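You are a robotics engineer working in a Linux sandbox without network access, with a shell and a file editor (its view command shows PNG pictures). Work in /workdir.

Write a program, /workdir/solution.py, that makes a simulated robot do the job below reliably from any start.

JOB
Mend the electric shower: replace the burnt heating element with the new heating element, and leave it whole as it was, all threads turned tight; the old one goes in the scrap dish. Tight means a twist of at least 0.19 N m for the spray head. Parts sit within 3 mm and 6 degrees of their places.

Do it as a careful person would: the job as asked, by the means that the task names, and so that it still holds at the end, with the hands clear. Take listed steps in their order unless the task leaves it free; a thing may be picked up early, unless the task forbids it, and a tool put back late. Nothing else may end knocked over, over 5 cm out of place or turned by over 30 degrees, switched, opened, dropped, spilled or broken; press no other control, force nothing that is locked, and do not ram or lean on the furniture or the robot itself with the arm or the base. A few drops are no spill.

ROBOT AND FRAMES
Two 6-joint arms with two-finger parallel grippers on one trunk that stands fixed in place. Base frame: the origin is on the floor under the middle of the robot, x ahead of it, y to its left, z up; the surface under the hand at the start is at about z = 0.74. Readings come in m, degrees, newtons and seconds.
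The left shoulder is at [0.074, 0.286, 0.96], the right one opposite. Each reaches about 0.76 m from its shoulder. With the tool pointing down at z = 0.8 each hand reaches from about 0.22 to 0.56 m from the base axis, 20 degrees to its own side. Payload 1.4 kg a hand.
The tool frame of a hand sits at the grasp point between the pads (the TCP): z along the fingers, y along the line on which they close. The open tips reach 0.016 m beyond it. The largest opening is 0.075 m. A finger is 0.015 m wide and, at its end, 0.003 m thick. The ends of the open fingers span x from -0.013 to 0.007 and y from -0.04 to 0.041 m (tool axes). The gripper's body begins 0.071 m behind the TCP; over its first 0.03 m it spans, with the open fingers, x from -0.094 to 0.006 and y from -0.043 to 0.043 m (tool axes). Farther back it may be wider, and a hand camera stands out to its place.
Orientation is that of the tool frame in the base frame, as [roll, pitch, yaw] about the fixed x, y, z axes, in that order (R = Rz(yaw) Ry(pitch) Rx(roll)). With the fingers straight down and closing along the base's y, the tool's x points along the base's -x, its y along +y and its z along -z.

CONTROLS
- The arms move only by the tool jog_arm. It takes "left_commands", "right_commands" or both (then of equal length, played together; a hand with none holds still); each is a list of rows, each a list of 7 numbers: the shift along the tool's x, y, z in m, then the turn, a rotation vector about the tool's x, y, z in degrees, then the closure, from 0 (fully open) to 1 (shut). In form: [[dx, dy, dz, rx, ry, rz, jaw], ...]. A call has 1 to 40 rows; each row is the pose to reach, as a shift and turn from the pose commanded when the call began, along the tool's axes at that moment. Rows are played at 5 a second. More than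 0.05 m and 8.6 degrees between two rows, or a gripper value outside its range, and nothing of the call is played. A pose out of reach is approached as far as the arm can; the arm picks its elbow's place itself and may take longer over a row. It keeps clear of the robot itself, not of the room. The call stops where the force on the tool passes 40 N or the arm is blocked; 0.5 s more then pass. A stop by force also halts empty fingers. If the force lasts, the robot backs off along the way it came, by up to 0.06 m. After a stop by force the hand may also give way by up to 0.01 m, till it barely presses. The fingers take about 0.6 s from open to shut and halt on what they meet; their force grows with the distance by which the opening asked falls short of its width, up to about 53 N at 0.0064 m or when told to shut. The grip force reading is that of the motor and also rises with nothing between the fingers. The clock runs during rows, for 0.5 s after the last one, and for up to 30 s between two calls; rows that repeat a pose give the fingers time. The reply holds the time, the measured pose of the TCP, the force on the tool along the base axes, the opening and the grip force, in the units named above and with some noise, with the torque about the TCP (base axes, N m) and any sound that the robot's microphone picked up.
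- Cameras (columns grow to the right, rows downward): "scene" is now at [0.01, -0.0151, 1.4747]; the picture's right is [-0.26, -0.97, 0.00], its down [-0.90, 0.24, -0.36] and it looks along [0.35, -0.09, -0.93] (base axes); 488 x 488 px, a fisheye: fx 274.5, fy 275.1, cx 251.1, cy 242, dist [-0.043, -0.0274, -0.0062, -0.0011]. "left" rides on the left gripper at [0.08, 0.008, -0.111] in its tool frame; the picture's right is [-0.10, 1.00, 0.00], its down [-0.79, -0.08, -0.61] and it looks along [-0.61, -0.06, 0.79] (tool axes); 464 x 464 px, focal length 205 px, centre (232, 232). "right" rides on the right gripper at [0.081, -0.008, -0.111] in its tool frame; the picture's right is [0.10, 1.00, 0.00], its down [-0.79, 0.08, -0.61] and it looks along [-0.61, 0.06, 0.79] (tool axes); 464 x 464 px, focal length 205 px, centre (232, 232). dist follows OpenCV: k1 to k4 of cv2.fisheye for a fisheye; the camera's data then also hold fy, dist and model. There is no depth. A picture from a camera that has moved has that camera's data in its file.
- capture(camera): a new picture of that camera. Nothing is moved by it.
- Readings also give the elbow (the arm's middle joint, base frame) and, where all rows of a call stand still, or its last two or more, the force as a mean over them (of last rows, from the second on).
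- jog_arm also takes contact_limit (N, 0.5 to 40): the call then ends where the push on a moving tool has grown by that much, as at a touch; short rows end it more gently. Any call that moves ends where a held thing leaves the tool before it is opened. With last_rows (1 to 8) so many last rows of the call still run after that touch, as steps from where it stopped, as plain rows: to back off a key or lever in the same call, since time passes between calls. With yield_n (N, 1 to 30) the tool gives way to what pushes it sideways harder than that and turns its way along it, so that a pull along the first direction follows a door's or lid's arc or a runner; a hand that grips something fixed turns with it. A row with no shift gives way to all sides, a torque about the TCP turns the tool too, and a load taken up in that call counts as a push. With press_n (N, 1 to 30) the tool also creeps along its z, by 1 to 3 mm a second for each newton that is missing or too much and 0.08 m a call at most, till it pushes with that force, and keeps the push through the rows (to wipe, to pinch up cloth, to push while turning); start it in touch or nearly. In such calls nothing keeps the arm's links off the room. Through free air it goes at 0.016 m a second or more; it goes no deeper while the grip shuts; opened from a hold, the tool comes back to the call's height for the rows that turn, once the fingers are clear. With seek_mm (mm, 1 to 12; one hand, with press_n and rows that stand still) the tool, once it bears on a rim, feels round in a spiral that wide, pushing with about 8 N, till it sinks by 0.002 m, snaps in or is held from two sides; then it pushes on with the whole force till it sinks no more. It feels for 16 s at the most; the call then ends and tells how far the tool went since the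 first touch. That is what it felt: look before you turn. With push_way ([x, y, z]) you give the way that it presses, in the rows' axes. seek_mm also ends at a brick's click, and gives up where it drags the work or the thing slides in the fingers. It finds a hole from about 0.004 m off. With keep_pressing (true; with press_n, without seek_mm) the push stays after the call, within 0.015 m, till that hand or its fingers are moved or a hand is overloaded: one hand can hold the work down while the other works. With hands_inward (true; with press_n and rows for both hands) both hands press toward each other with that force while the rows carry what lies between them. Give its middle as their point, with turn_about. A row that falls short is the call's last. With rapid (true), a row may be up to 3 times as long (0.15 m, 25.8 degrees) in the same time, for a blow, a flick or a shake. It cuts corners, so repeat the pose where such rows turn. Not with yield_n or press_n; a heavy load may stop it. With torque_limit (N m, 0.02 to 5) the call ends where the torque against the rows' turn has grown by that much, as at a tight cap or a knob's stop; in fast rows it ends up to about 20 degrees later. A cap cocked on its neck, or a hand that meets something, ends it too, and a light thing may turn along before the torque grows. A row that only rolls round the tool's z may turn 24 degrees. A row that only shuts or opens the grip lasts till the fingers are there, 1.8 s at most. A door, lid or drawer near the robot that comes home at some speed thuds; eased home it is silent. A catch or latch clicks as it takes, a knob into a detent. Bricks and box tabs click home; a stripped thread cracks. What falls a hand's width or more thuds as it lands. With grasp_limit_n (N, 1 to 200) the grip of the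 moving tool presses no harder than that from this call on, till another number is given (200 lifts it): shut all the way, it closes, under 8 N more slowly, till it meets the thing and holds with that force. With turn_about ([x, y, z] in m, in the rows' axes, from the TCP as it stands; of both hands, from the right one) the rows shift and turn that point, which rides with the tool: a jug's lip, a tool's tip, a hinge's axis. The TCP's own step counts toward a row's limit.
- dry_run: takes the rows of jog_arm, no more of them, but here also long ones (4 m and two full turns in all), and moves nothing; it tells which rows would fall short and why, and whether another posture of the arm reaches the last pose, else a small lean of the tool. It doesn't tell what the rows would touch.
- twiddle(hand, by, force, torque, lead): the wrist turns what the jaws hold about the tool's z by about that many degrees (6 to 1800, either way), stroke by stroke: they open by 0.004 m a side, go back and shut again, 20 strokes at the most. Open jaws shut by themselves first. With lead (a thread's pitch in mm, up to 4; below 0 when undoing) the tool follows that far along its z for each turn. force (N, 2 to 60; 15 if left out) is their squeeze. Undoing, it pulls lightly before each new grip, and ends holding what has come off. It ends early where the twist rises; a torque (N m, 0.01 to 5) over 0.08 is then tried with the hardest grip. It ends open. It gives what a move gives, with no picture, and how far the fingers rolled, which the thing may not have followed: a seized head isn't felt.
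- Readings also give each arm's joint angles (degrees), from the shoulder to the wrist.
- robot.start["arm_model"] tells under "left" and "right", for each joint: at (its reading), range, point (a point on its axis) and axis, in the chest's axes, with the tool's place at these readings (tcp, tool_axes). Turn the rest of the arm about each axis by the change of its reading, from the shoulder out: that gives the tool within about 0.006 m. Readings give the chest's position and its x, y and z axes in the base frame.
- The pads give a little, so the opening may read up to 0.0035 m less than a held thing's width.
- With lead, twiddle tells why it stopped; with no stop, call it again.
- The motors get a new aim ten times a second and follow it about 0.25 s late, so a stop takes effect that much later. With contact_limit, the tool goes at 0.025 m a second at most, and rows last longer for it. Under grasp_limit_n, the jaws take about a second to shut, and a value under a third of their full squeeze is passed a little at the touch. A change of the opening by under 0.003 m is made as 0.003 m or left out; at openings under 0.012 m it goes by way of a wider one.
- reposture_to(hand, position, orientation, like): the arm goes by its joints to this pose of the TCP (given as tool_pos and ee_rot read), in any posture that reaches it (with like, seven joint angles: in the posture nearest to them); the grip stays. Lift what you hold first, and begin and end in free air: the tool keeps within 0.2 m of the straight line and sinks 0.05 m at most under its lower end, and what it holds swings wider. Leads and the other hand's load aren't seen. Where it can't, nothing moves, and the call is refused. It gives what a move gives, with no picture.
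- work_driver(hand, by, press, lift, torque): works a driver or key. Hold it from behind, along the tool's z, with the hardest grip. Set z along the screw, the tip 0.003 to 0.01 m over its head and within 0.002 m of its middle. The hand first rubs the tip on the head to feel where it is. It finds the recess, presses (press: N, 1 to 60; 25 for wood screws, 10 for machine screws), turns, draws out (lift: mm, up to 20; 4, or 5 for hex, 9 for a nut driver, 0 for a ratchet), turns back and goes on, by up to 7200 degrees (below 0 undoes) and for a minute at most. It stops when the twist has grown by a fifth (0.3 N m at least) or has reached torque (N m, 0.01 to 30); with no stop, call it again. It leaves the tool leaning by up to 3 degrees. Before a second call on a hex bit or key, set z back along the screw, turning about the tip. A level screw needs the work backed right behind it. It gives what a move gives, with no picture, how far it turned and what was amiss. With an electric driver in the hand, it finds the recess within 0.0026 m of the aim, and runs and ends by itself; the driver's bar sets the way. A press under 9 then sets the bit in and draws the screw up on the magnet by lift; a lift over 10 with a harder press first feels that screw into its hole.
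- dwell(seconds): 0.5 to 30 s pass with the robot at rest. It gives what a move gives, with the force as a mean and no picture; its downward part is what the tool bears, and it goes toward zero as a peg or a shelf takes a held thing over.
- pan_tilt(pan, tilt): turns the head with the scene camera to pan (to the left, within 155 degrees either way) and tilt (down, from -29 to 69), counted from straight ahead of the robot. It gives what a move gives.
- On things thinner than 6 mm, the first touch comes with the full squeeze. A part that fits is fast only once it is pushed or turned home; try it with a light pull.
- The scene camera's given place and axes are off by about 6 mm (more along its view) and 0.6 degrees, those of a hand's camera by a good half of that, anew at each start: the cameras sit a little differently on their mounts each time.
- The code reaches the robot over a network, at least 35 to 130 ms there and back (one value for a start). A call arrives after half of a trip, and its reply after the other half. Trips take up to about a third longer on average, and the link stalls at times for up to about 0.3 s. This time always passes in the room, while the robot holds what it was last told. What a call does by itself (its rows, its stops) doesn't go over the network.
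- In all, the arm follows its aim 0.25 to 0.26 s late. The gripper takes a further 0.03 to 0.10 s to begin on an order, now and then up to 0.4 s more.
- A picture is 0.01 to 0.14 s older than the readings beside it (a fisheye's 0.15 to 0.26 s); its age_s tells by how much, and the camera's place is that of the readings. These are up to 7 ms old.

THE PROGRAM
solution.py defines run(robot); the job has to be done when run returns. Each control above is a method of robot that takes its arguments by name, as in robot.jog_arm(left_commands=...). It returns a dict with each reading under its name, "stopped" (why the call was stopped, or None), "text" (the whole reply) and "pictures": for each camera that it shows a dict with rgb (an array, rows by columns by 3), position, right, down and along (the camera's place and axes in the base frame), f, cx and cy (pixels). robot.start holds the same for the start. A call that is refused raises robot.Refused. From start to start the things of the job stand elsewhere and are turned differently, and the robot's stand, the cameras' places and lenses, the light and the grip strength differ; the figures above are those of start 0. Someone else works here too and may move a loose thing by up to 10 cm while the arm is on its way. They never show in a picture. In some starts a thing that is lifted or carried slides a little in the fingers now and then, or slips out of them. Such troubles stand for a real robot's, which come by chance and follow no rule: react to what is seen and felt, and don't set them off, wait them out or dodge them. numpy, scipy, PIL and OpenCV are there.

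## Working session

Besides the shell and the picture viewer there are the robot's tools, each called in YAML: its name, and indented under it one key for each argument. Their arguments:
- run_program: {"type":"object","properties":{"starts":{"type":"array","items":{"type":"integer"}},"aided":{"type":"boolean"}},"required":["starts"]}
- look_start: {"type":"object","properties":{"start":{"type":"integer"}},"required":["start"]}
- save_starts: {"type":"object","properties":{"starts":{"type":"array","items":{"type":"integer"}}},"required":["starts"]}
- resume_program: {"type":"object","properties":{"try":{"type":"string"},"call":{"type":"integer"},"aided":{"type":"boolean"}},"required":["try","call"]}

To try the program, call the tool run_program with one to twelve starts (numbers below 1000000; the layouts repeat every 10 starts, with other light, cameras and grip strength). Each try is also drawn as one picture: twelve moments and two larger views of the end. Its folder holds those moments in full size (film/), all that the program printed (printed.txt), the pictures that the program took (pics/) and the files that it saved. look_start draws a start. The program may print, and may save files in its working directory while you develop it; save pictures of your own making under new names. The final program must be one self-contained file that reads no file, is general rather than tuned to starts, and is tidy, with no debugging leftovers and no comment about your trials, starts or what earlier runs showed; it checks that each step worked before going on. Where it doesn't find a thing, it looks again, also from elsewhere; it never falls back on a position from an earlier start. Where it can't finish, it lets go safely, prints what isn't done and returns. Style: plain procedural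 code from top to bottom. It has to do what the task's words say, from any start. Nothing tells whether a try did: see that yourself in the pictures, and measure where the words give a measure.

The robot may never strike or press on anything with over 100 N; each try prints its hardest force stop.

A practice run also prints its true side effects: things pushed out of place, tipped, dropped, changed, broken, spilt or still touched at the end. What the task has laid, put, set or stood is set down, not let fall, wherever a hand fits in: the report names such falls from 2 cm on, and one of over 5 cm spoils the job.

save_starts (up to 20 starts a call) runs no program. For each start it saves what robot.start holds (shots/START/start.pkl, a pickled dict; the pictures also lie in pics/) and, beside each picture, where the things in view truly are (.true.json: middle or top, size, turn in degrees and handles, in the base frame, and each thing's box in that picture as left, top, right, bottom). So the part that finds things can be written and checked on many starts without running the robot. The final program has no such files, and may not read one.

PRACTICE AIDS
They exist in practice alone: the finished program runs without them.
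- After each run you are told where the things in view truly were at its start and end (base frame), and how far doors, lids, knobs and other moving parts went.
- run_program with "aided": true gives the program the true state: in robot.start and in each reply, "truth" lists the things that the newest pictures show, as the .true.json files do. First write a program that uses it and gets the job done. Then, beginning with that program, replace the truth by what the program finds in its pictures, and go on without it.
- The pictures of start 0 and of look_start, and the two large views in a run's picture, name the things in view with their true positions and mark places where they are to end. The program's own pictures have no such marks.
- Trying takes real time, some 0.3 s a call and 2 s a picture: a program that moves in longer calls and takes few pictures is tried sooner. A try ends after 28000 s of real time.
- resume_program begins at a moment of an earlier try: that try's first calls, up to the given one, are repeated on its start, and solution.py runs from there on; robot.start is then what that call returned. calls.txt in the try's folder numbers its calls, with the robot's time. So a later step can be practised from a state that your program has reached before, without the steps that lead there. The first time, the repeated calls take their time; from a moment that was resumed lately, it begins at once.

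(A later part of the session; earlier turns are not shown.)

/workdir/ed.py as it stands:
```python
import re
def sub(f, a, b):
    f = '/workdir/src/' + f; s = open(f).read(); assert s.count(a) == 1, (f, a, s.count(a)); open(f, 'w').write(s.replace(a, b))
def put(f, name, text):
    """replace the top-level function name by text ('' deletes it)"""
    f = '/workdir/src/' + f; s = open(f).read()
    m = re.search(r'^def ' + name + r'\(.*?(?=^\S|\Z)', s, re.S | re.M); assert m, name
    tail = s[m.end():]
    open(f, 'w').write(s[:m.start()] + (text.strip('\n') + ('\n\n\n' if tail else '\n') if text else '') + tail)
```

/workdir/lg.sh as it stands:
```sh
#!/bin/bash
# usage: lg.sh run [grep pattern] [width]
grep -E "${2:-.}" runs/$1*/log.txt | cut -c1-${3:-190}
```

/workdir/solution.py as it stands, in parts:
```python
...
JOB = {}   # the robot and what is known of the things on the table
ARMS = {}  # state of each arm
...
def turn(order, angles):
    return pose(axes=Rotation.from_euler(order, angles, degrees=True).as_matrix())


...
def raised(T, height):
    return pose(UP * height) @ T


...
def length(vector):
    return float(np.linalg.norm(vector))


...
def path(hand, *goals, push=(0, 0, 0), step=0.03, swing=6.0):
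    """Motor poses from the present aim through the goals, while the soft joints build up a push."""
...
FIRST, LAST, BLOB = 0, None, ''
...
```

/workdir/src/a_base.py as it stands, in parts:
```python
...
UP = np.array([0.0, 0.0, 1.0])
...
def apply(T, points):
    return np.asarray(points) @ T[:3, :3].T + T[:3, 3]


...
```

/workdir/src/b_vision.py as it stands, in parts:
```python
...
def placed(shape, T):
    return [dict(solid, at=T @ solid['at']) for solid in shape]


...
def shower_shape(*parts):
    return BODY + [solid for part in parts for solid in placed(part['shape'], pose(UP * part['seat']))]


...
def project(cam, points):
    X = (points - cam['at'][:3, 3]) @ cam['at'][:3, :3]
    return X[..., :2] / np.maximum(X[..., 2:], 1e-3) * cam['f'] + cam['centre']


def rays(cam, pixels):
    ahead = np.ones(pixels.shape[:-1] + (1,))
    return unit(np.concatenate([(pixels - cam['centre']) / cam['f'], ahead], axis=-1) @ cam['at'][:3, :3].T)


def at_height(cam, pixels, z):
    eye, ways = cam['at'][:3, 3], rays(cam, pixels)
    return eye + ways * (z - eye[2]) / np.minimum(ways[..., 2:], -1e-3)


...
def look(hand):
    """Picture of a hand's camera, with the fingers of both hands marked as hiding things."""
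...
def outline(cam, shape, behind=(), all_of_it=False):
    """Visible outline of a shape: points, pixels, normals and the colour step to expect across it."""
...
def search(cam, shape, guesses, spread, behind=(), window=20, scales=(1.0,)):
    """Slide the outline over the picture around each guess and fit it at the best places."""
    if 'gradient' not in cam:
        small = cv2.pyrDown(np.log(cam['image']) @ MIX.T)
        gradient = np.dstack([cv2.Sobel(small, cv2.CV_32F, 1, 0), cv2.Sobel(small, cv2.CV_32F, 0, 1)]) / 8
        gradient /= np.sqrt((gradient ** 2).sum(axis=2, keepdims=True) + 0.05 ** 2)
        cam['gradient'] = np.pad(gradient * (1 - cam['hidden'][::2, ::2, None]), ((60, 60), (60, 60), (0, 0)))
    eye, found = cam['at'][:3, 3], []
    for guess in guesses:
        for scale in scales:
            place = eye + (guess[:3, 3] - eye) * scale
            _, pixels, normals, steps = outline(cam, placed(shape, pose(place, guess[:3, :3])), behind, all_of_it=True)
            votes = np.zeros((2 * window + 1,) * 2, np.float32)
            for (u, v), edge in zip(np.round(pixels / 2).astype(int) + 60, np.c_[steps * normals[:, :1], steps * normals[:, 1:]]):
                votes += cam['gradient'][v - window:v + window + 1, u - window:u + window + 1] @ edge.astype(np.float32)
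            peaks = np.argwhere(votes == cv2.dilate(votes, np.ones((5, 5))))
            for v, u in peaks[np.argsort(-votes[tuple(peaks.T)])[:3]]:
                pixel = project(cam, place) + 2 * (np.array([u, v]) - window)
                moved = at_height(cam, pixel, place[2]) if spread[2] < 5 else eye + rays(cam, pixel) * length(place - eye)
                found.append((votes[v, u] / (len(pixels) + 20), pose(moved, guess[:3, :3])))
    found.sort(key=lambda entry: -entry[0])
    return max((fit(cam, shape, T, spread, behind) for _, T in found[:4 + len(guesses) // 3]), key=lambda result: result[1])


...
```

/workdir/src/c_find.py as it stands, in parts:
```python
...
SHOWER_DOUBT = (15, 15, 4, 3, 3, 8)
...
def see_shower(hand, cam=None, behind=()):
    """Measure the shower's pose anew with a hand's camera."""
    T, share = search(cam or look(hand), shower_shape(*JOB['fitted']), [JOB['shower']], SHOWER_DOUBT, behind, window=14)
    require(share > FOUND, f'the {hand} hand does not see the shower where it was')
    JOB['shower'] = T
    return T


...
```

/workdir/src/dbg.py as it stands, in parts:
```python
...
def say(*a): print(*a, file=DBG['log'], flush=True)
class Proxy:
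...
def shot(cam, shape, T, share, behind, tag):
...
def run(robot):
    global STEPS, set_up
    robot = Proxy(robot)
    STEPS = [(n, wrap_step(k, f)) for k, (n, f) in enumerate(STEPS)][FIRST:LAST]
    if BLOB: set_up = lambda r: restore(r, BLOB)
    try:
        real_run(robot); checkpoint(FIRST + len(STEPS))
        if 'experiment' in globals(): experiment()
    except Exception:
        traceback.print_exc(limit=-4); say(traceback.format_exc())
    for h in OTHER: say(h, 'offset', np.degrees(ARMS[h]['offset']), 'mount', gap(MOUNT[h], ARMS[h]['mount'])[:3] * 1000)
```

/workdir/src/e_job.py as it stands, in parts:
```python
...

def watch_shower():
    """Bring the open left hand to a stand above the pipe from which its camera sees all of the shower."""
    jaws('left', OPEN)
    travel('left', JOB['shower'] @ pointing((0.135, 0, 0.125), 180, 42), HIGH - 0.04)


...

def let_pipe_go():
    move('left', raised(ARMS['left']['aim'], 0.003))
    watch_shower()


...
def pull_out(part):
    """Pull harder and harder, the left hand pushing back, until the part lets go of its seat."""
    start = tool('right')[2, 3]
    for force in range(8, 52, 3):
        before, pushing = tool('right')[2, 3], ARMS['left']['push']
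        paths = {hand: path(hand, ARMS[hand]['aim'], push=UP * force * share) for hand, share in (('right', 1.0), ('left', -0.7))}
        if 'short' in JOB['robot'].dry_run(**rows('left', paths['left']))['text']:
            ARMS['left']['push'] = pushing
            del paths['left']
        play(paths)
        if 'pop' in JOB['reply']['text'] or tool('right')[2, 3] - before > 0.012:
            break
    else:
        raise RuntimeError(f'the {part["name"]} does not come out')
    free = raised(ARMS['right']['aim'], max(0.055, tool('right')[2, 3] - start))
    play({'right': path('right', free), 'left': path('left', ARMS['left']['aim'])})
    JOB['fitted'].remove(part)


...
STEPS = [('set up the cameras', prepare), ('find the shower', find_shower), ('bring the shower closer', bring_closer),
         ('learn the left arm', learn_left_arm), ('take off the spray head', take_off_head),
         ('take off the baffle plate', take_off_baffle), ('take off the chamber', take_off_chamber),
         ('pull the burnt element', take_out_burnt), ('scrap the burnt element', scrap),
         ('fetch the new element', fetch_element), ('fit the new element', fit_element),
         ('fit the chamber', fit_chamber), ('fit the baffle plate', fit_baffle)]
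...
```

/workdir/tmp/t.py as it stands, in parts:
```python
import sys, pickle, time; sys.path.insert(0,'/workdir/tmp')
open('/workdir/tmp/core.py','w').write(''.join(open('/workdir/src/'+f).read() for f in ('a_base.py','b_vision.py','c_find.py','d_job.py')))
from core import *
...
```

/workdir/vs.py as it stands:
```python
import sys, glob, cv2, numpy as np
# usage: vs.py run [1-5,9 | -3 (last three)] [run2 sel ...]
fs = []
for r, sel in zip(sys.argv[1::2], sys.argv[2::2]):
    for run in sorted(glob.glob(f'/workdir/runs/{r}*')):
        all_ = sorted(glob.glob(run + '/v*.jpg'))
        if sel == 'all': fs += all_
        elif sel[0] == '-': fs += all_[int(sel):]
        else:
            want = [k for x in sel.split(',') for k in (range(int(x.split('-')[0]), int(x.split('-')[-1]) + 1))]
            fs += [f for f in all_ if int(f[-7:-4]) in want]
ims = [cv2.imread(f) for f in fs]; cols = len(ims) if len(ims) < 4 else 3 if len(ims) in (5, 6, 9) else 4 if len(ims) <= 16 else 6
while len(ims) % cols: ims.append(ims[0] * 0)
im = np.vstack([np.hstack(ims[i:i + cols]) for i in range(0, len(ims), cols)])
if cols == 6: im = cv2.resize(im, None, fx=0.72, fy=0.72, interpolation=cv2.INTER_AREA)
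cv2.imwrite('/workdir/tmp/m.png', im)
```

```bash
cd /workdir && ./lg.sh 022_start1 "^v|^==|heard|stop" 125 | tail -32; ./lg.sh 022_start1 "pull_out|let_pipe" 170; python3 vs.py 022_start0 -6 022_start1 -8 022_start6 -2
```

```text
== 2 call 18 t=21.8 electric  [0.499, -0.131, 0.77] y-97.0 t0 [0.74, 0.8] | new heati [0.526, -0.285, 0.752] y-91.0 t90 [0.74
v8 bring_closer/carry_shower/see_shower share 0.66 [ 481.  -148.3  740.1] yaw83.5 tilt[-0.2  0. ]
v9 bring_closer/carry_shower/see_shower share 0.54 [382.5 -38.6 742.9] yaw105.5 tilt[-0.2 -0.5]
== 3 call 29 t=36.0 electric  [0.394, -0.022, 0.77] y-75.0 t0 [0.74, 0.8] | new heati [0.526, -0.285, 0.752] y-91.0 t90 [0.74
v10 learn_left_arm/learn_arm share 0.71 [395.7 -39.2 743.1] yaw105.1 tilt[0.3 0.9]
v11 learn_left_arm/learn_arm share 0.63 [380.7 -37.4 737.5] yaw104.9 tilt[ 0.9 -0.1]
v12 learn_left_arm/learn_arm share 0.57 [384.2 -41.5 737. ] yaw104.9 tilt[-0.5  0.7]
== 4 call 36 t=47.0 electric  [0.394, -0.022, 0.77] y-75.0 t0 [0.74, 0.8] | new heati [0.526, -0.285, 0.752] y-91.0 t90 [0.74
v13 take_off_head/hold_pipe/see_shower share 0.58 [380.7 -41.6 736.1] yaw104.5 tilt[1.  0.2]
v14 unscrew_head/grip_seated/see_shower share 0.69 [380.7 -39.  741.7] yaw105.2 tilt[ 0.  -0.2]
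v15 park/set_down/see_held share 0.58 [ 273.9 -248.5  757.8] yaw163.2 tilt[0.3 0.4]
== 5 call 82 t=147.6 electric  [0.395, -0.022, 0.77] y-74.0 t0 [0.74, 0.8] | baffle pl [0.4, -0.04, 0.828] y-73.0 t0 [0.815, 
v16 take_off_baffle/grip_seated/see_shower share 0.70 [382.  -38.6 740.8] yaw106.0 tilt[ 0.7 -1.1]
v17 park/set_down/see_held share 0.60 [ 300.2 -401.8  756.9] yaw67.3 tilt[1.  0.9]
== 6 call 94 t=164.9 electric  [0.395, -0.022, 0.77] y-74.0 t0 [0.74, 0.8] | baffle pl [0.324, -0.401, 0.752] y-112.0 t0 [0.7
v18 take_off_chamber/grip_seated/see_shower share 0.71 [383.  -39.8 740.7] yaw105.9 tilt[ 0.2 -0.9]
  #120 t185 take_off_chamber/pull_out l n2 p[367.2  63.5 752.7] lag[ 78.9 -55.7  54.9][-14. -17.  -2.] F[-0.3, -2.1, 16.8] T[
  #120 t185 take_off_chamber/pull_out r n2 p[429.1  -0.9 923.1] lag[ 1.8  0.6 11.6][ 0.3 -1.  -0.2] F[-0.2, -0.5, 0.3] T[-0.0
v19 park/set_down/see_held share 0.74 [ 255.4 -116.6  756.6] yaw133.1 tilt[2.5 2.4]
== 7 call 129 t=199.4 electric  [0.385, -0.021, 0.77] y-66.0 t0 [0.74, 0.8] | new heati [0.526, -0.285, 0.752] y-91.0 t90 [0.
v20 take_out_burnt/hold_pipe/see_shower share 0.55 [374.5 -41.  734.1] yaw106.8 tilt[ 0.6 -0.8]
v21 take_out_burnt/grip_seated/see_shower share 0.76 [375.5 -38.3 741. ] yaw108.7 tilt[-0.3 -0.3]
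  #153 t220 take_out_burnt/pull_out l n2 p[357.   60.7 755.9] lag[ 46.8 -33.1  37.6][ -8.2 -10.6  -1.3] F[1.9, -1.3, 10.5] T[
  #153 t220 take_out_burnt/pull_out r n2 p[405.9  -8.  875.9] lag[-2.5 -0.7  0.5][-0.4  0.3 -0. ] F[0.0, -1.1, 0.1] T[-0.04, 
== 8 call 157 t=227.0 electric  [0.378, -0.02, 0.77] y-62.0 t0 [0.74, 0.8] | new heati [0.526, -0.285, 0.752] y-91.0 t90 [0.7
v22 scrap/see_held share 0.92 [492.3 160.1 824. ] yaw136.3 tilt[-21.1 -22.3]
v23 scrap/see_loose share 0.84 [485.2 165.9 755.3] yaw-132.5 tilt[40.5 40.5]
== 9 call 166 t=243.3 electric  [0.378, -0.02, 0.77] y-62.0 t0 [0.74, 0.8] | new heati [0.526, -0.285, 0.752] y-91.0 t90 [0.7
v24 fetch/pick_up/locate share 0.56 [ 507.8 -311.1  750.5] yaw-89.0 tilt[ 2.5 57.2]
v25 fetch/pick_up/see_loose share 0.76 [ 505.8 -310.3  748.8] yaw-88.6 tilt[ 1.4 57.3]
v26 fetch/pick_up/see_held share 0.72 [ 503.2 -307.3  776.2] yaw168.0 tilt[ 1.3 57.3]
v27 hand_over/meet/see_held share 0.65 [ 335.  2571.9  961.3] yaw86.2 tilt[-0.9 49.6]
  #104 t177 take_off_chamber/pull_out l n3 p[372.5  54.2 767.6] lag[ 19.7 -14.7  21.5][-4.2 -4.4 -0.5] F[1.0, -0.5, 3.6] T[-0.08, 0.06, 0.1] w0.0264 
  #104 t177 take_off_chamber/pull_out r n3 p[395.4 -29.  822.3] lag[ -9.5  -6.4 -17.7][-2.   2.6 -0.1] F[-1.4, -1.3, -5.7] T[-0.2, -0.18, -0.06] w0.049 
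  #106 t178 take_off_chamber/pull_out l n2 p[372.   53.9 767.2] lag[ 26.6 -20.9  28.5][-5.6 -6.2 -0.9] F[1.3, -1.5, 6.3] T[-0.08, 0.15, 0.08] w0.0264 
  #106 t178 take_off_chamber/pull_out r n2 p[395.6 -28.9 822.9] lag[-12.6  -9.3 -25.6][-3.1  3.4 -0.1] F[-3.0, -0.2, -8.2] T[-0.31, -0.27, 0.0] w0.049 
  #108 t179 take_off_chamber/pull_out l n2 p[371.4  53.6 766.1] lag[ 33.6 -27.2  34.4][-6.9 -7.9 -1.2] F[0.5, -0.9, 9.4] T[0.06, 0.12, 0.09] w0.0264 
  #108 t179 take_off_chamber/pull_out r n2 p[395.3 -29.4 823.4] lag[-16.1 -12.7 -33.8][-4.3  4.3 -0.1] F[-3.6, -1.2, -11.7] T[-0.66, -0.34, -0.12] w0.049 
  #110 t180 take_off_chamber/pull_out l n2 p[370.9  53.5 765.3] lag[ 41.  -33.5  40.2][-8.4 -9.3 -1.5] F[1.2, -1.6, 8.4] T[-0.06, 0.08, 0.11] w0.0264 
  #110 t180 take_off_chamber/pull_out r n2 p[395.8 -30.  824.8] lag[-18.6 -16.2 -41.2][-5.4  5.1 -0.3] F[1.3, 2.5, -11.5] T[-0.58, -0.22, -0.06] w0.049 
  #112 t181 take_off_chamber/pull_out l n2 p[371.   53.8 764.9] lag[ 49.1 -39.4  46. ][ -9.9 -11.   -1.8] F[1.2, -1.2, 11.4] T[-0.09, 0.02, 0.08] w0.0264 
  #112 t181 take_off_chamber/pull_out r n2 p[396.4 -30.4 825.7] lag[-20.9 -19.3 -49.1][-6.5  5.9 -0.3] F[-0.6, 2.1, -14.0] T[-0.75, -0.23, -0.02] w0.049 
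  #114 t182 take_off_chamber/pull_out l n2 p[370.4  54.6 764.3] lag[ 56.7 -45.   51.3][-11.6 -12.7  -2.1] F[2.0, -1.6, 12.0] T[-0.15, 0.06, 0.09] w0.0264 
  #114 t182 take_off_chamber/pull_out r n2 p[396.7 -30.4 828.1] lag[-23.3 -21.8 -55.7][-7.9  6.6 -0.4] F[-1.3, 0.7, -14.6] T[-0.75, -0.32, -0.07] w0.049 
  #116 t183 take_off_chamber/pull_out l n2 p[370.2  54.7 764. ] lag[ 64.8 -51.3  56.4][-13.1 -14.6  -2.4] F[0.6, -2.8, 13.2] T[-0.17, -0.03, 0.02] w0.0264 
  #116 t183 take_off_chamber/pull_out r n2 p[397.6 -30.4 830.5] lag[-25.  -24.3 -62.5][-8.8  6.9 -0.5] F[-0.4, 2.2, -17.0] T[-0.92, -0.25, -0.04] w0.049 
  #118 t184 take_off_chamber/pull_out l n2 p[371.6  54.4 764.5] lag[ 74.7 -58.2  62. ][-14.9 -16.6  -2.7] F[1.1, -2.6, 14.3] T[-0.1, -0.06, 0.13] w0.0264 
  #118 t184 take_off_chamber/pull_out r n2 p[398.9 -30.4 834.3] lag[-26.1 -26.7 -67.9][-10.    7.4  -0.7] F[1.5, 4.8, -18.6] T[-1.1, -0.34, -0.08] w0.0492 
  #120 t185 take_off_chamber/pull_out l n2 p[367.2  63.5 752.7] lag[ 78.9 -55.7  54.9][-14. -17.  -2.] F[-0.3, -2.1, 16.8] T[-0.06, -0.18, 0.21] w0.0264 heard: pop
  #120 t185 take_off_chamber/pull_out r n2 p[429.1  -0.9 923.1] lag[ 1.8  0.6 11.6][ 0.3 -1.  -0.2] F[-0.2, -0.5, 0.3] T[-0.02, -0.01, -0.01] w0.049 heard: pop
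  #121 t189 take_off_chamber/pull_out l n14 p[367.3  59.8 758.2] lag[-4.2  6.1 -9. ][1.6 1.1 0.7] F[0.8, -0.1, -0.8] T[0.08, 0.01, 0.07] w0.0264 
  #121 t189 take_off_chamber/pull_out r n14 p[393.8 -31.3 918.3] lag[-0.3  1.   2. ][ 0.5 -0.1  0.1] F[0.3, 0.8, -0.9] T[-0.01, 0.01, 0.02] w0.049 
  #122 t189 take_off_chamber/let_pipe_go l n1 p[364.7  60.7 759.2] lag[ -6.9   7.  -11.1][2.  1.8 0.6] F[0.6, -0.8, -0.3] T[0.12, 0.05, 0.02] w0.0264 
  #123 t191 let_pipe_go/watch_shower/jaws l n1 p[367.3  57.5 762.5] lag[-4.3  3.8 -7.8][0.9 1.2 0. ] F[0.6, -0.7, 0.0] T[0.03, 0.02, -0.02] w0.0746 
  #124 t193 let_pipe_go/watch_shower/travel l n7 p[357.4  99.6 876.8] lag[ 0.1 -1.   0.7][-0.2  0.4 -0.1] F[0.8, -0.6, -0.1] T[0.02, -0.02, 0.01] w0.0746 
  #145 t216 take_out_burnt/pull_out l n3 p[361.3  53.3 767.2] lag[ 19.4 -15.   22.2][-3.9 -4.6 -0.9] F[-0.9, 0.3, 3.5] T[-0.19, -0.18, 0.05] w0.0264 
  #145 t216 take_out_burnt/pull_out r n3 p[387.2 -24.5 825.4] lag[ -8.9  -5.9 -15.9][-1.9  2.5 -0.2] F[3.2, 2.0, -4.7] T[-0.09, 0.18, -0.03] w0.0235 
  #147 t217 take_out_burnt/pull_out l n2 p[361.8  54.6 766.8] lag[ 27.6 -19.9  29. ][-5.4 -6.4 -1.3] F[0.6, -1.0, 6.1] T[-0.21, -0.05, 0.05] w0.0264 
  #147 t217 take_out_burnt/pull_out r n2 p[388.  -25.7 825.7] lag[-11.3 -10.1 -23.9][-3.1  3.3 -0.4] F[-2.8, -1.8, -8.3] T[-0.28, -0.1, -0.01] w0.0235 
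  #149 t218 take_out_burnt/pull_out l n2 p[361.7  53.6 766. ] lag[ 35.3 -27.2  35.1][-7.  -8.4 -1.5] F[-0.5, -0.3, 6.9] T[-0.14, -0.17, 0.01] w0.0264 
  #149 t218 take_out_burnt/pull_out r n2 p[388.5 -25.6 827.5] lag[-14.  -12.9 -30.6][-4.1  4.1 -0.4] F[-3.1, -1.3, -10.3] T[-0.45, -0.1, -0.04] w0.0235 
  #151 t220 take_out_burnt/pull_out l n2 p[361.2  54.3 765.1] lag[ 42.8 -33.   40.7][ -8.5 -10.   -1.8] F[0.7, -1.7, 7.6] T[-0.04, -0.02, 0.07] w0.0264 
  #151 t220 take_out_burnt/pull_out r n2 p[388.9 -25.9 829.3] lag[-16.6 -15.9 -37.4][-5.2  4.9 -0.3] F[-1.5, 1.5, -10.6] T[-0.56, -0.22, -0.07] w0.0235 
  #153 t220 take_out_burnt/pull_out l n2 p[357.   60.7 755.9] lag[ 46.8 -33.1  37.6][ -8.2 -10.6  -1.3] F[1.9, -1.3, 10.5] T[-0.1, -0.02, 0.03] w0.0264 heard: pop
  #153 t220 take_out_burnt/pull_out r n2 p[405.9  -8.  875.9] lag[-2.5 -0.7  0.5][-0.4  0.3 -0. ] F[0.0, -1.1, 0.1] T[-0.04, -0.01, 0.01] w0.0235 heard: pop
  #154 t223 take_out_burnt/pull_out l n9 p[357.3  58.5 758.7] lag[-3.8  6.  -7.4][1.4 0.9 0.8] F[1.5, 0.7, 0.6] T[0.09, -0.05, 0.07] w0.0264 
  #154 t223 take_out_burnt/pull_out r n9 p[384.4 -26.  876.4] lag[-1.6  1.5  1.4][ 0.3 -0.1  0.3] F[-3.1, -3.0, -0.7] T[0.04, -0.03, -0.04] w0.0235 
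  #155 t224 take_out_burnt/let_pipe_go l n1 p[355.6  59.8 759.9] lag[-5.5  7.3 -9.2][1.7 1.4 0.8] F[2.4, -0.9, -3.1] T[0.08, -0.04, 0.02] w0.0264 
  #156 t225 let_pipe_go/watch_shower/jaws l n1 p[359.2  55.7 765.1] lag[-1.9  3.2 -4. ][0.8 0.5 0.4] F[0.4, -0.4, -0.2] T[0.02, 0.05, 0.03] w0.0749 
  #157 t227 let_pipe_go/watch_shower/travel l n7 p[342.1  99.5 877. ] lag[ 0.  -1.3  2.1][-0.3  0.3 -0. ] F[0.3, -0.5, 0.7] T[-0.01, 0.05, 0.06] w0.0749 
```

View /workdir/tmp/m.png

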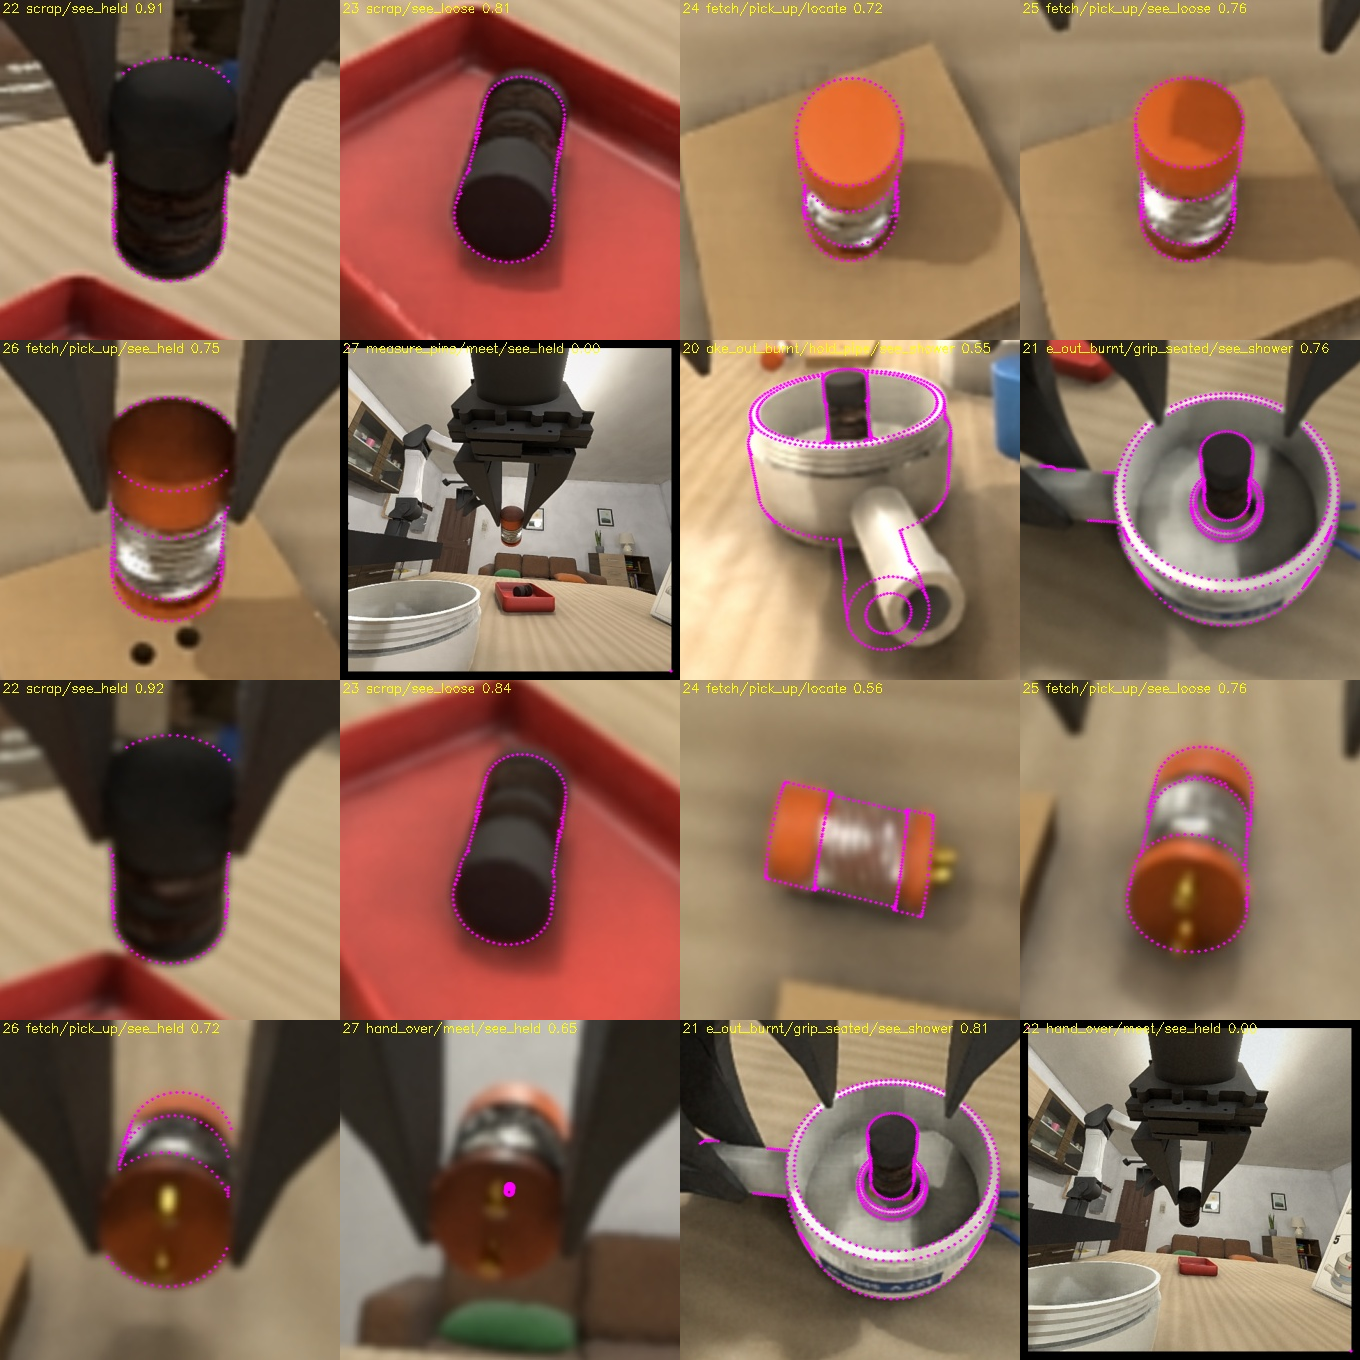

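```bash
cd /workdir && python3 - <<'E'
from ed import *
sub('b_vision.py', """                pixel = project(cam, place) + 2 * (np.array([u, v]) - window)
                moved = at_height(cam, pixel, place[2]) if spread[2] < 5 else eye + rays(cam, pixel) * length(place - eye)
""", """                way = rays(cam, project(cam, place) + 2 * (np.array([u, v]) - window))
                weighted = way / np.square(spread[:3])
                moved = eye + way * (weighted @ (place - eye)) / (weighted @ way)
""")
sub('c_find.py', """    T, share = search(cam or look(hand), shower_shape(*JOB['fitted']), [JOB['shower']], SHOWER_DOUBT, behind, window=14)
""", """    guesses = [JOB['shower'] @ turn('z', yaw) for yaw in (0, -6, 6)]
    T, share = search(cam or look(hand), shower_shape(*JOB['fitted']), guesses, SHOWER_DOUBT, behind, window=14)
""")
sub('e_job.py', """'left': path('left', ARMS['left']['aim'])})""", """'left': path('left', raised(ARMS['left']['aim'], 0.008))})""")
put('e_job.py', 'let_pipe_go', '')
s=open('src/e_job.py').read().replace('let_pipe_go()','watch_shower()'); open('src/e_job.py','w').write(s)
sub('dbg.py', """    global STEPS, set_up
    robot = Proxy(robot)
""", """    global STEPS, set_up, FIRST, BLOB
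    robot = Proxy(robot)
    if BLOB:
        now = np.radians(robot.start['right_joint angles'] + robot.start['left_joint angles'])[[0, 1, 3, 4, 5, 6, 7, 8, 10, 11, 12, 13]]
        FIRST, BLOB = min(BLOB, key=lambda b: length(np.concatenate([pickle.loads(base64.b64decode(b[1]))['arms'][h]['angles'] for h in ('right', 'left')]) - now))
""")
E
cat > mk.py <<'E'
import sys, base64, pickle, glob, os
# usage: mk.py final | mk.py [last=N] [from=022_start0:9,022_start1:9] [first=K] [exp=file]
os.chdir('/workdir')
a = dict(x.split('=') for x in sys.argv[1:] if '=' in x)
src = ''.join(open(f).read() for f in sorted(glob.glob('src/[a-z]_*.py')))
if 'final' not in sys.argv:
    blobs = []
    for x in a['from'].split(',') if 'from' in a else []:
        run, k = x.split(':'); raw = open(f'runs/{run}/state_{k}.pkl', 'rb').read()
        blobs.append((int(a.get('first', k if k.isdigit() else 99)), base64.b64encode(raw).decode()))
        print('resume', run, 'call', pickle.loads(raw)['call'])
    src += f"\n\nFIRST, LAST, BLOB = 0, {a.get('last', None)}, {blobs!r}\n" + open('src/dbg.py').read()
    if 'exp' in a: src += '\n' + open(a['exp']).read()
else:
    src = ''.join(l for l in src.splitlines(True) if not l.lstrip().startswith(('say(', 'shot(')))
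compile(src, 'solution.py', 'exec'); open('solution.py', 'w').write(src)
E
python3 mk.py from=022_start0:9,022_start1:9,022_start6:8
```

```text
resume 022_start0 call 154
resume 022_start1 call 166
resume 022_start6 call 155
```

resume_program:
  try: "022_start0"
  call: 154
  aided: true

```text
start 0: the program ran to its end; ended at 313 s after 54 calls; force stops 0; side effects: wj element is still touched; picture: runs/023_start0/film.png
truly, at the start (base frame, m): electric shower middle [0.537, -0.132, 0.77], turned -80.0 degrees; new heating element middle [0.512, -0.335, 0.771], turned -67.0 degrees; spray head middle [0.54, -0.15, 0.822], turned -80.0 degrees; scrap dish top [0.483, 0.173, 0.744], turned -76.0 degrees; card holder middle [0.512, -0.335, 0.747], turned -67.0 degrees; scrap dish middle [0.483, 0.173, 0.752], turned -76.0 degrees
truly, at the end (base frame, m): electric shower middle [0.373, -0.027, 0.77], turned -66.0 degrees; baffle plate middle [0.311, -0.407, 0.752], turned -113.0 degrees; new heating element middle [0.38, -0.043, 0.798], turned -102.0 degrees; heating chamber middle [0.271, -0.113, 0.768], turned -54.0 degrees; spray head middle [0.28, -0.255, 0.776], turned -29.0 degrees; burnt heating element middle [0.491, 0.185, 0.757], turned -43.0 degrees; scrap dish top [0.483, 0.173, 0.744], turned -76.0 degrees; scrap dish middle [0.483, 0.173, 0.752], turned -76.0 degrees; card holder middle [0.508, -0.334, 0.747], turned -67.0 degrees; leaflet middle [0.805, -0.071, 0.873], turned -96.0 degrees
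truly, parts that move: kitchen light switch slides from 0 (shut) to 4 (open) mm: -0 at the start, -0 to -0 on the way, -0 at the end
Traceback (most recent call last):
  File "solution.py", line 1224, in run
    step()
    ~~~~^^
  File "solution.py", line 1291, in logged
    checkpoint(k); f()
                   ~^^
  File "solution.py", line 1193, in fit_element
    set_in(hand, 0.007, facing(hand, JOB['shower'][:3, 3]))
    ~~~~~~^^^^^^^^^^^^^^^^^^^^^^^^^^^^^^^^^^^^^^^^^^^^^^^^^
  File "solution.py", line 1165, in set_in
    raise RuntimeError(f'the {part["name"]} does not go into its seat')
RuntimeError: the new element does not go into its seat
```

resume_program:
  try: "022_start1"
  call: 166
  aided: true

```text
start 1: the program ran to its end; ended at 275 s after 25 calls; force stops 0; side effects: wj element is still touched; picture: runs/024_start1/film.png
truly, at the start (base frame, m): electric shower middle [0.499, -0.131, 0.77], turned -97.0 degrees; new heating element middle [0.526, -0.285, 0.752], turned -91.0 degrees; spray head middle [0.497, -0.148, 0.822], turned -97.0 degrees; scrap dish top [0.508, 0.172, 0.744], turned -88.0 degrees; card holder middle [0.457, -0.311, 0.747], turned -88.0 degrees; scrap dish middle [0.508, 0.172, 0.752], turned -88.0 degrees
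truly, at the end (base frame, m): electric shower middle [0.378, -0.02, 0.77], turned -62.0 degrees; baffle plate middle [0.324, -0.401, 0.752], turned -112.0 degrees; new heating element middle [0.47, 0.004, 0.862], turned -93.0 degrees; heating chamber middle [0.285, -0.108, 0.768], turned -47.0 degrees; spray head middle [0.293, -0.248, 0.776], turned -29.0 degrees; burnt heating element middle [0.516, 0.181, 0.757], turned -45.0 degrees; scrap dish top [0.508, 0.172, 0.744], turned -88.0 degrees; scrap dish middle [0.508, 0.172, 0.752], turned -88.0 degrees; card holder middle [0.457, -0.311, 0.747], turned -88.0 degrees; leaflet middle [0.805, -0.145, 0.873], turned -96.0 degrees
truly, parts that move: kitchen light switch slides from 0 (shut) to 4 (open) mm: -0 at the start, -0 to -0 on the way, -0 at the end
Traceback (most recent call last):
  File "solution.py", line 882, in hand_over
    close_on(taker, part, T)
    ~~~~~~~~^^^^^^^^^^^^^^^^
  File "solution.py", line 739, in close_on
    grip(hand, part['width'], part['name'])
    ~~~~^^^^^^^^^^^^^^^^^^^^^^^^^^^^^^^^^^^
  File "solution.py", line 224, in grip
    require(-0.006 < ARMS[hand]['width'] - width < 0.003, f'the fingers missed the {name}')
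    ~~~~~~~^^^^^^^^^^^^^^^^^^^^^^^^^^^^^^^^^^^^^^^^^^^^^^^^^^^^^^^^^^^^^^^^^^^^^^^^^^^^^^^^
  File "solution.py", line 79, in require
    raise RuntimeError(trouble)
RuntimeError: the fingers missed the new element
```

```bash
cd /workdir && ./lg.sh 023 "^v|pins|set_in [nhb]|miss" 150 | head -24;  ./lg.sh 024 "^v|hand_over" 170 | tail -12; python3 vs.py 023 4-11 024 -4
```

```text
v1 fetch/pick_up/locate share 0.73 [ 505.9 -328.3  746.6] yaw-0.0 tilt[0.3 0.3]
v2 fetch/pick_up/see_loose share 0.70 [ 504.8 -328.5  744.7] yaw-0.1 tilt[0.2 0.2]
v3 fetch/pick_up/see_held share 0.73 [ 500.5 -329.2  772.9] yaw-0.2 tilt[-0.2  0.1]
  #167 t252 measure_pins/meet/carry r n20 p[460.8 -32.6 873.7] lag[-0.9 -0.1 -0.5][-0.4  0.4 -0.7] F[-2.7, -0.6, 0.6] T[0.0, 0.05, 0.03] w0.0239 
v4 measure_pins/meet/see_held share 0.82 [449.6  11.6 850.9] yaw98.4 tilt[ -1.1 -49.2]
  #169 t253 measure_pins/meet/jaws l n1 p[250.  344.8 984.5] lag[-0.3 -0.8  0.6][-0.2 -0.2  0.1] F[0.4, -1.3, 0.4] T[0.01, -0.02, 0.0] w0.049 
  #170 t257 measure_pins/meet/travel l n18 p[460.1  55.8 870.7] lag[-1.3  1.4  0.9][0.3 0.3 0.4] F[-3.2, 0.8, -0.1] T[0.03, 0.01, 0.04] w0.049 
v5 fetch_element/measure_pins/meet share 0.54 [450.9  18.  849.7] yaw98.4 tilt[ -1.4 -49.3]
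v6 pins share 0.43 [451.   18.  849.6] yaw-134.0 tilt[ -1.4 -49.3]
   pins [ 4.4  4.   7.8  9.7 13.2 15.6 18.5 25.5 29.8 28.8 25.4 21.6 20.8 25.1 24.6 27.3 32.2 33.3 28.9 23.  19.9 25.9 29.2 31.4 36.8 42.8 40.1 34.3 1
v7 set_in/see_both/see_shower share 0.85 [370.9 -36.7 741.4] yaw115.4 tilt[0.1 0. ]
v8 set_in/see_both/see_held share 0.75 [378.6 -37.9 782.7] yaw114.7 tilt[-0.4 -0.9]
v9 set_in/see_both/see_shower share 0.83 [371.1 -37.  741.3] yaw115.4 tilt[0.2 0.1]
v10 set_in/see_both/see_held share 0.68 [369.7 -36.8 772.6] yaw115.4 tilt[ 0.6 -0.1]
   set_in new element 0 [0.8 1.4 5.3] yaw0.0 tilt[-0.3 -0.2] sight [-49.8 -28.2 -82. ]
   miss [1.8 2.  0. ]
v11 set_in/see_both/see_shower share 0.84 [372.  -37.9 741.1] yaw115.2 tilt[0.2 0. ]
v12 set_in/see_both/see_held share 0.65 [372.5 -38.7 772.3] yaw115.6 tilt[0.3 0. ]
   set_in new element 1 [-0.9 -0.   5.2] yaw0.4 tilt[-0.1 -0. ] sight [-49.8 -28.6 -81.9]
   miss [0.2 0.6 0. ]
v13 set_in/see_both/see_shower share 0.83 [372.1 -38.4 741. ] yaw115.2 tilt[0.2 0.2]
v14 set_in/see_both/see_held share 0.66 [372.9 -39.6 772.2] yaw115.8 tilt[0.4 0. ]
   set_in new element 2 [-1.5 -0.1  5.2] yaw0.7 tilt[-0.2 -0.1] sight [-49.5 -28.9 -82. ]
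   miss [-0.4  0.5  0. ]
v3 fetch/pick_up/see_held share 0.70 [ 503.6 -308.4  778.6] yaw-170.4 tilt[ 1.2 57.3]
  #182 t264 hand_over/meet/carry r n19 p[466.8  -4.  871.3] lag[ 1.3 -2.4 -2.5][-0.5  0.4 -0.5] F[2.7, 0.3, 0.4] T[-0.01, 0.02, 0.02] w0.0235 
v4 hand_over/meet/see_held share 0.80 [450.8 -14.6 851.2] yaw90.8 tilt[ 0.7 49.8]
  #184 t266 hand_over/meet/jaws l n1 p[254.9 346.9 981. ] lag[ 1.1  1.  -0.8][-0.3 -0.2 -0.3] F[0.6, -0.2, 1.4] T[-0.03, 0.0, -0.03] w0.049 
  #185 t270 hand_over/meet/travel l n19 p[463.6  82.7 886.8] lag[-2.1  1.5 -0.6][0.1 0.3 0.5] F[-2.9, -0.1, 0.4] T[0.0, 0.01, -0.03] w0.049 
v5 fetch/hand_over/meet share 0.56 [452.3 -11.4 845.9] yaw90.8 tilt[ 1.1 49.8]
  #187 t271 fetch/hand_over/settle l n2 p[467.   62.8 876.5] lag[-0.7  1.1  2.8][-0.1  0.  -0.1] F[-0.6, 0.7, 1.1] T[-0.01, 0.06, -0.03] w0.049 
  #188 t272 fetch/hand_over/settle l n2 p[467.6  62.6 872.8] lag[-0.6  1.8  1.3][-0.1  0.3 -0.1] F[-0.1, 0.2, 0.3] T[-0.03, 0.04, -0.03] w0.049 
  #189 t273 fetch/hand_over/settle l n2 p[468.2  60.7 872.5] lag[-0.   0.6  0.2][-0.3  0.   0.1] F[-1.7, 1.8, -0.1] T[0.01, 0.05, -0.02] w0.049 
  #190 t274 fetch_element/fetch/hand_over l n1 p[467.2  45.2 870.5] lag[-0.7 -0.2  3.2][-0.2 -0.3  0. ] F[-2.7, -0.1, 0.0] T[-0.02, -0.06, 0.01] w0.049 
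    hand_over(hand)
  File "solution.py", line 882, in hand_over
```

View /workdir/tmp/m.png

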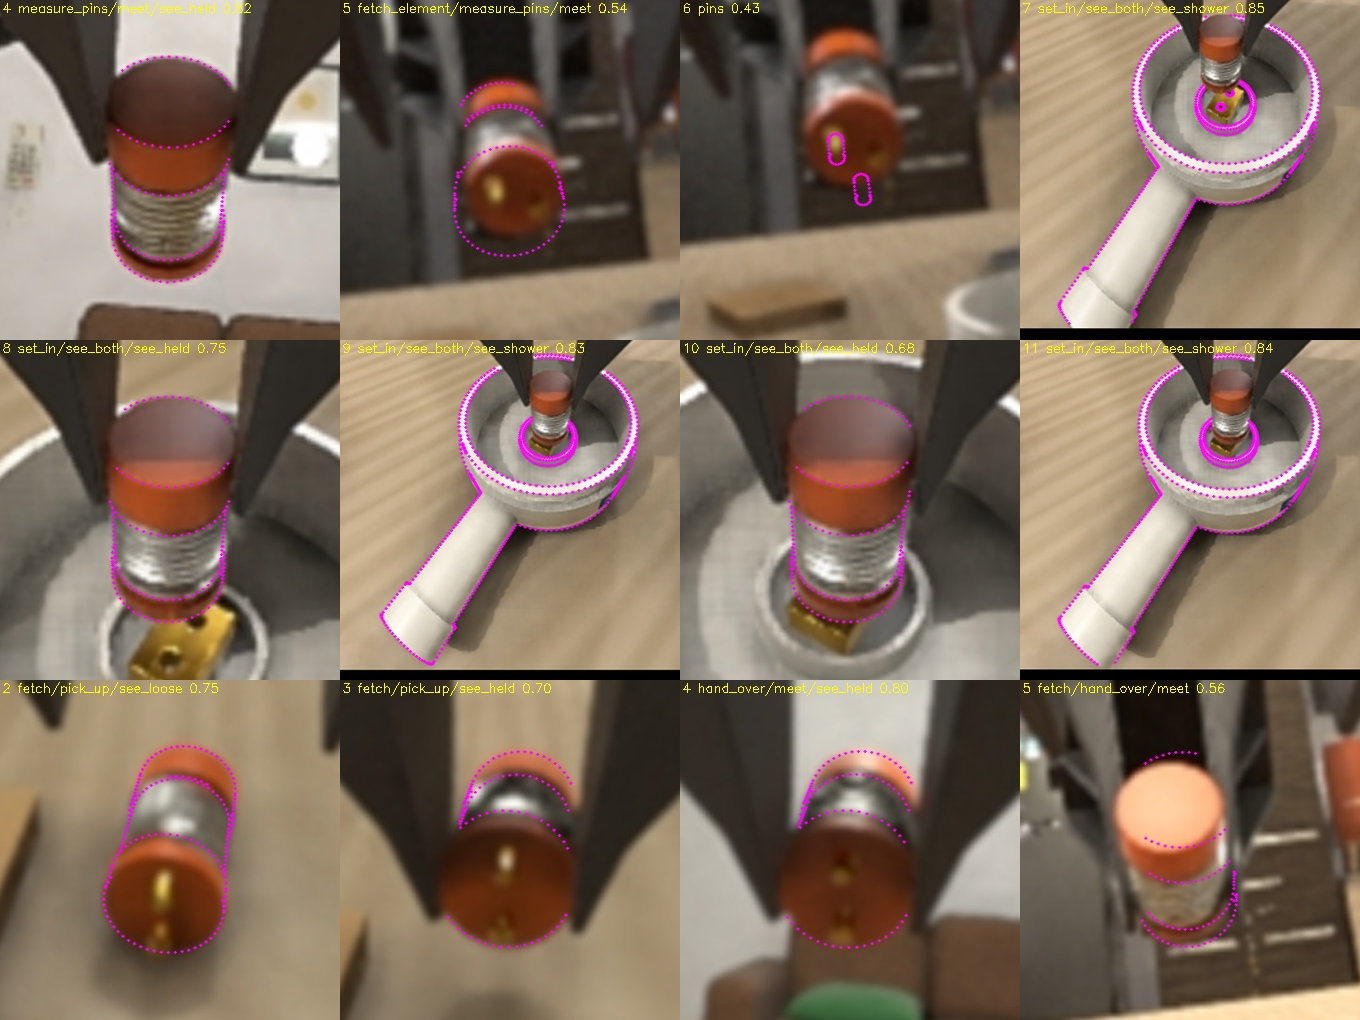

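```bash
cd /workdir && cat > lib.py <<'E'
import glob, pickle, sys
def say(*a): pass
def shot(*a): pass
exec(''.join(open(f).read() for f in sorted(glob.glob('/workdir/src/[a-z]_*.py'))))
np.set_printoptions(precision=1, suppress=True, linewidth=200)
def load(run, n):
    d = pickle.load(open(glob.glob(f'/workdir/runs/{run}*/v{n:03d}.pkl')[0], 'rb'))
    cam = dict(at=d['at'], f=d['f'], centre=d['centre'], data=d['pic'], hidden=cv2.imdecode(d['hidden'], 0),
               image=cv2.GaussianBlur(d['pic']['rgb'].astype(np.float32), (0, 0), 0.6) + 12)
    return cam, d
def crop(img, c, h, size=340):
    sc = size / 2 / h
    return cv2.warpAffine(img, np.array([[sc, 0, -(c[0] - h) * sc], [0, sc, -(c[1] - h) * sc]]), (size, size), flags=cv2.INTER_CUBIC)
def overlay(cam, shape, T, behind=(), h=None, text=''):
    uv = outline(cam, placed(shape, T), behind)[1]
    c = (uv.min(0) + uv.max(0)) / 2; h = h or max(35, (uv.max(0) - uv.min(0)).max() / 2 + 12)
    im = crop(np.clip(cam['image'][:, :, ::-1] - 12, 0, 255).astype(np.uint8), c, h)
    for u in (uv - c + h) * 170 / h: cv2.circle(im, tuple(int(round(x * 8)) for x in u), 7, (255, 0, 255), -1, cv2.LINE_AA, 3)
    im = np.ascontiguousarray(im[::-1, ::-1]); cv2.putText(im, text, (2, 12), 0, 0.42, (0, 255, 255), 1)
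    return im
def sheet(ims, cols=4):
    ims = list(ims)
    while len(ims) % cols: ims.append(ims[0] * 0)
    cv2.imwrite('/workdir/tmp/m.png', np.vstack([np.hstack(ims[i:i + cols]) for i in range(0, len(ims), cols)]))
E
python3 - <<'E'
from lib import *
ims=[]
for run,n in (('023',5),('024',2),('024',3),('024',4)):
    cam,d=load(run,n)
    c=project(cam,apply(d['T'],UP*0.005))
    L=np.log(cam['image'])
    g=L[...,1]-L[...,0]
    a=crop(np.clip((cam['image'][:,:,::-1]-12)*1.5,0,255).astype(np.uint8),c,28)[::-1,::-1]
    b=cv2.applyColorMap(crop(np.clip((g+1.1)*230,0,255).astype(np.uint8),c,28),cv2.COLORMAP_JET)[::-1,::-1]
    ims.append((a,b))
sheet([x[0] for x in ims]+[x[1] for x in ims])
E
```

```text
(no output)
```

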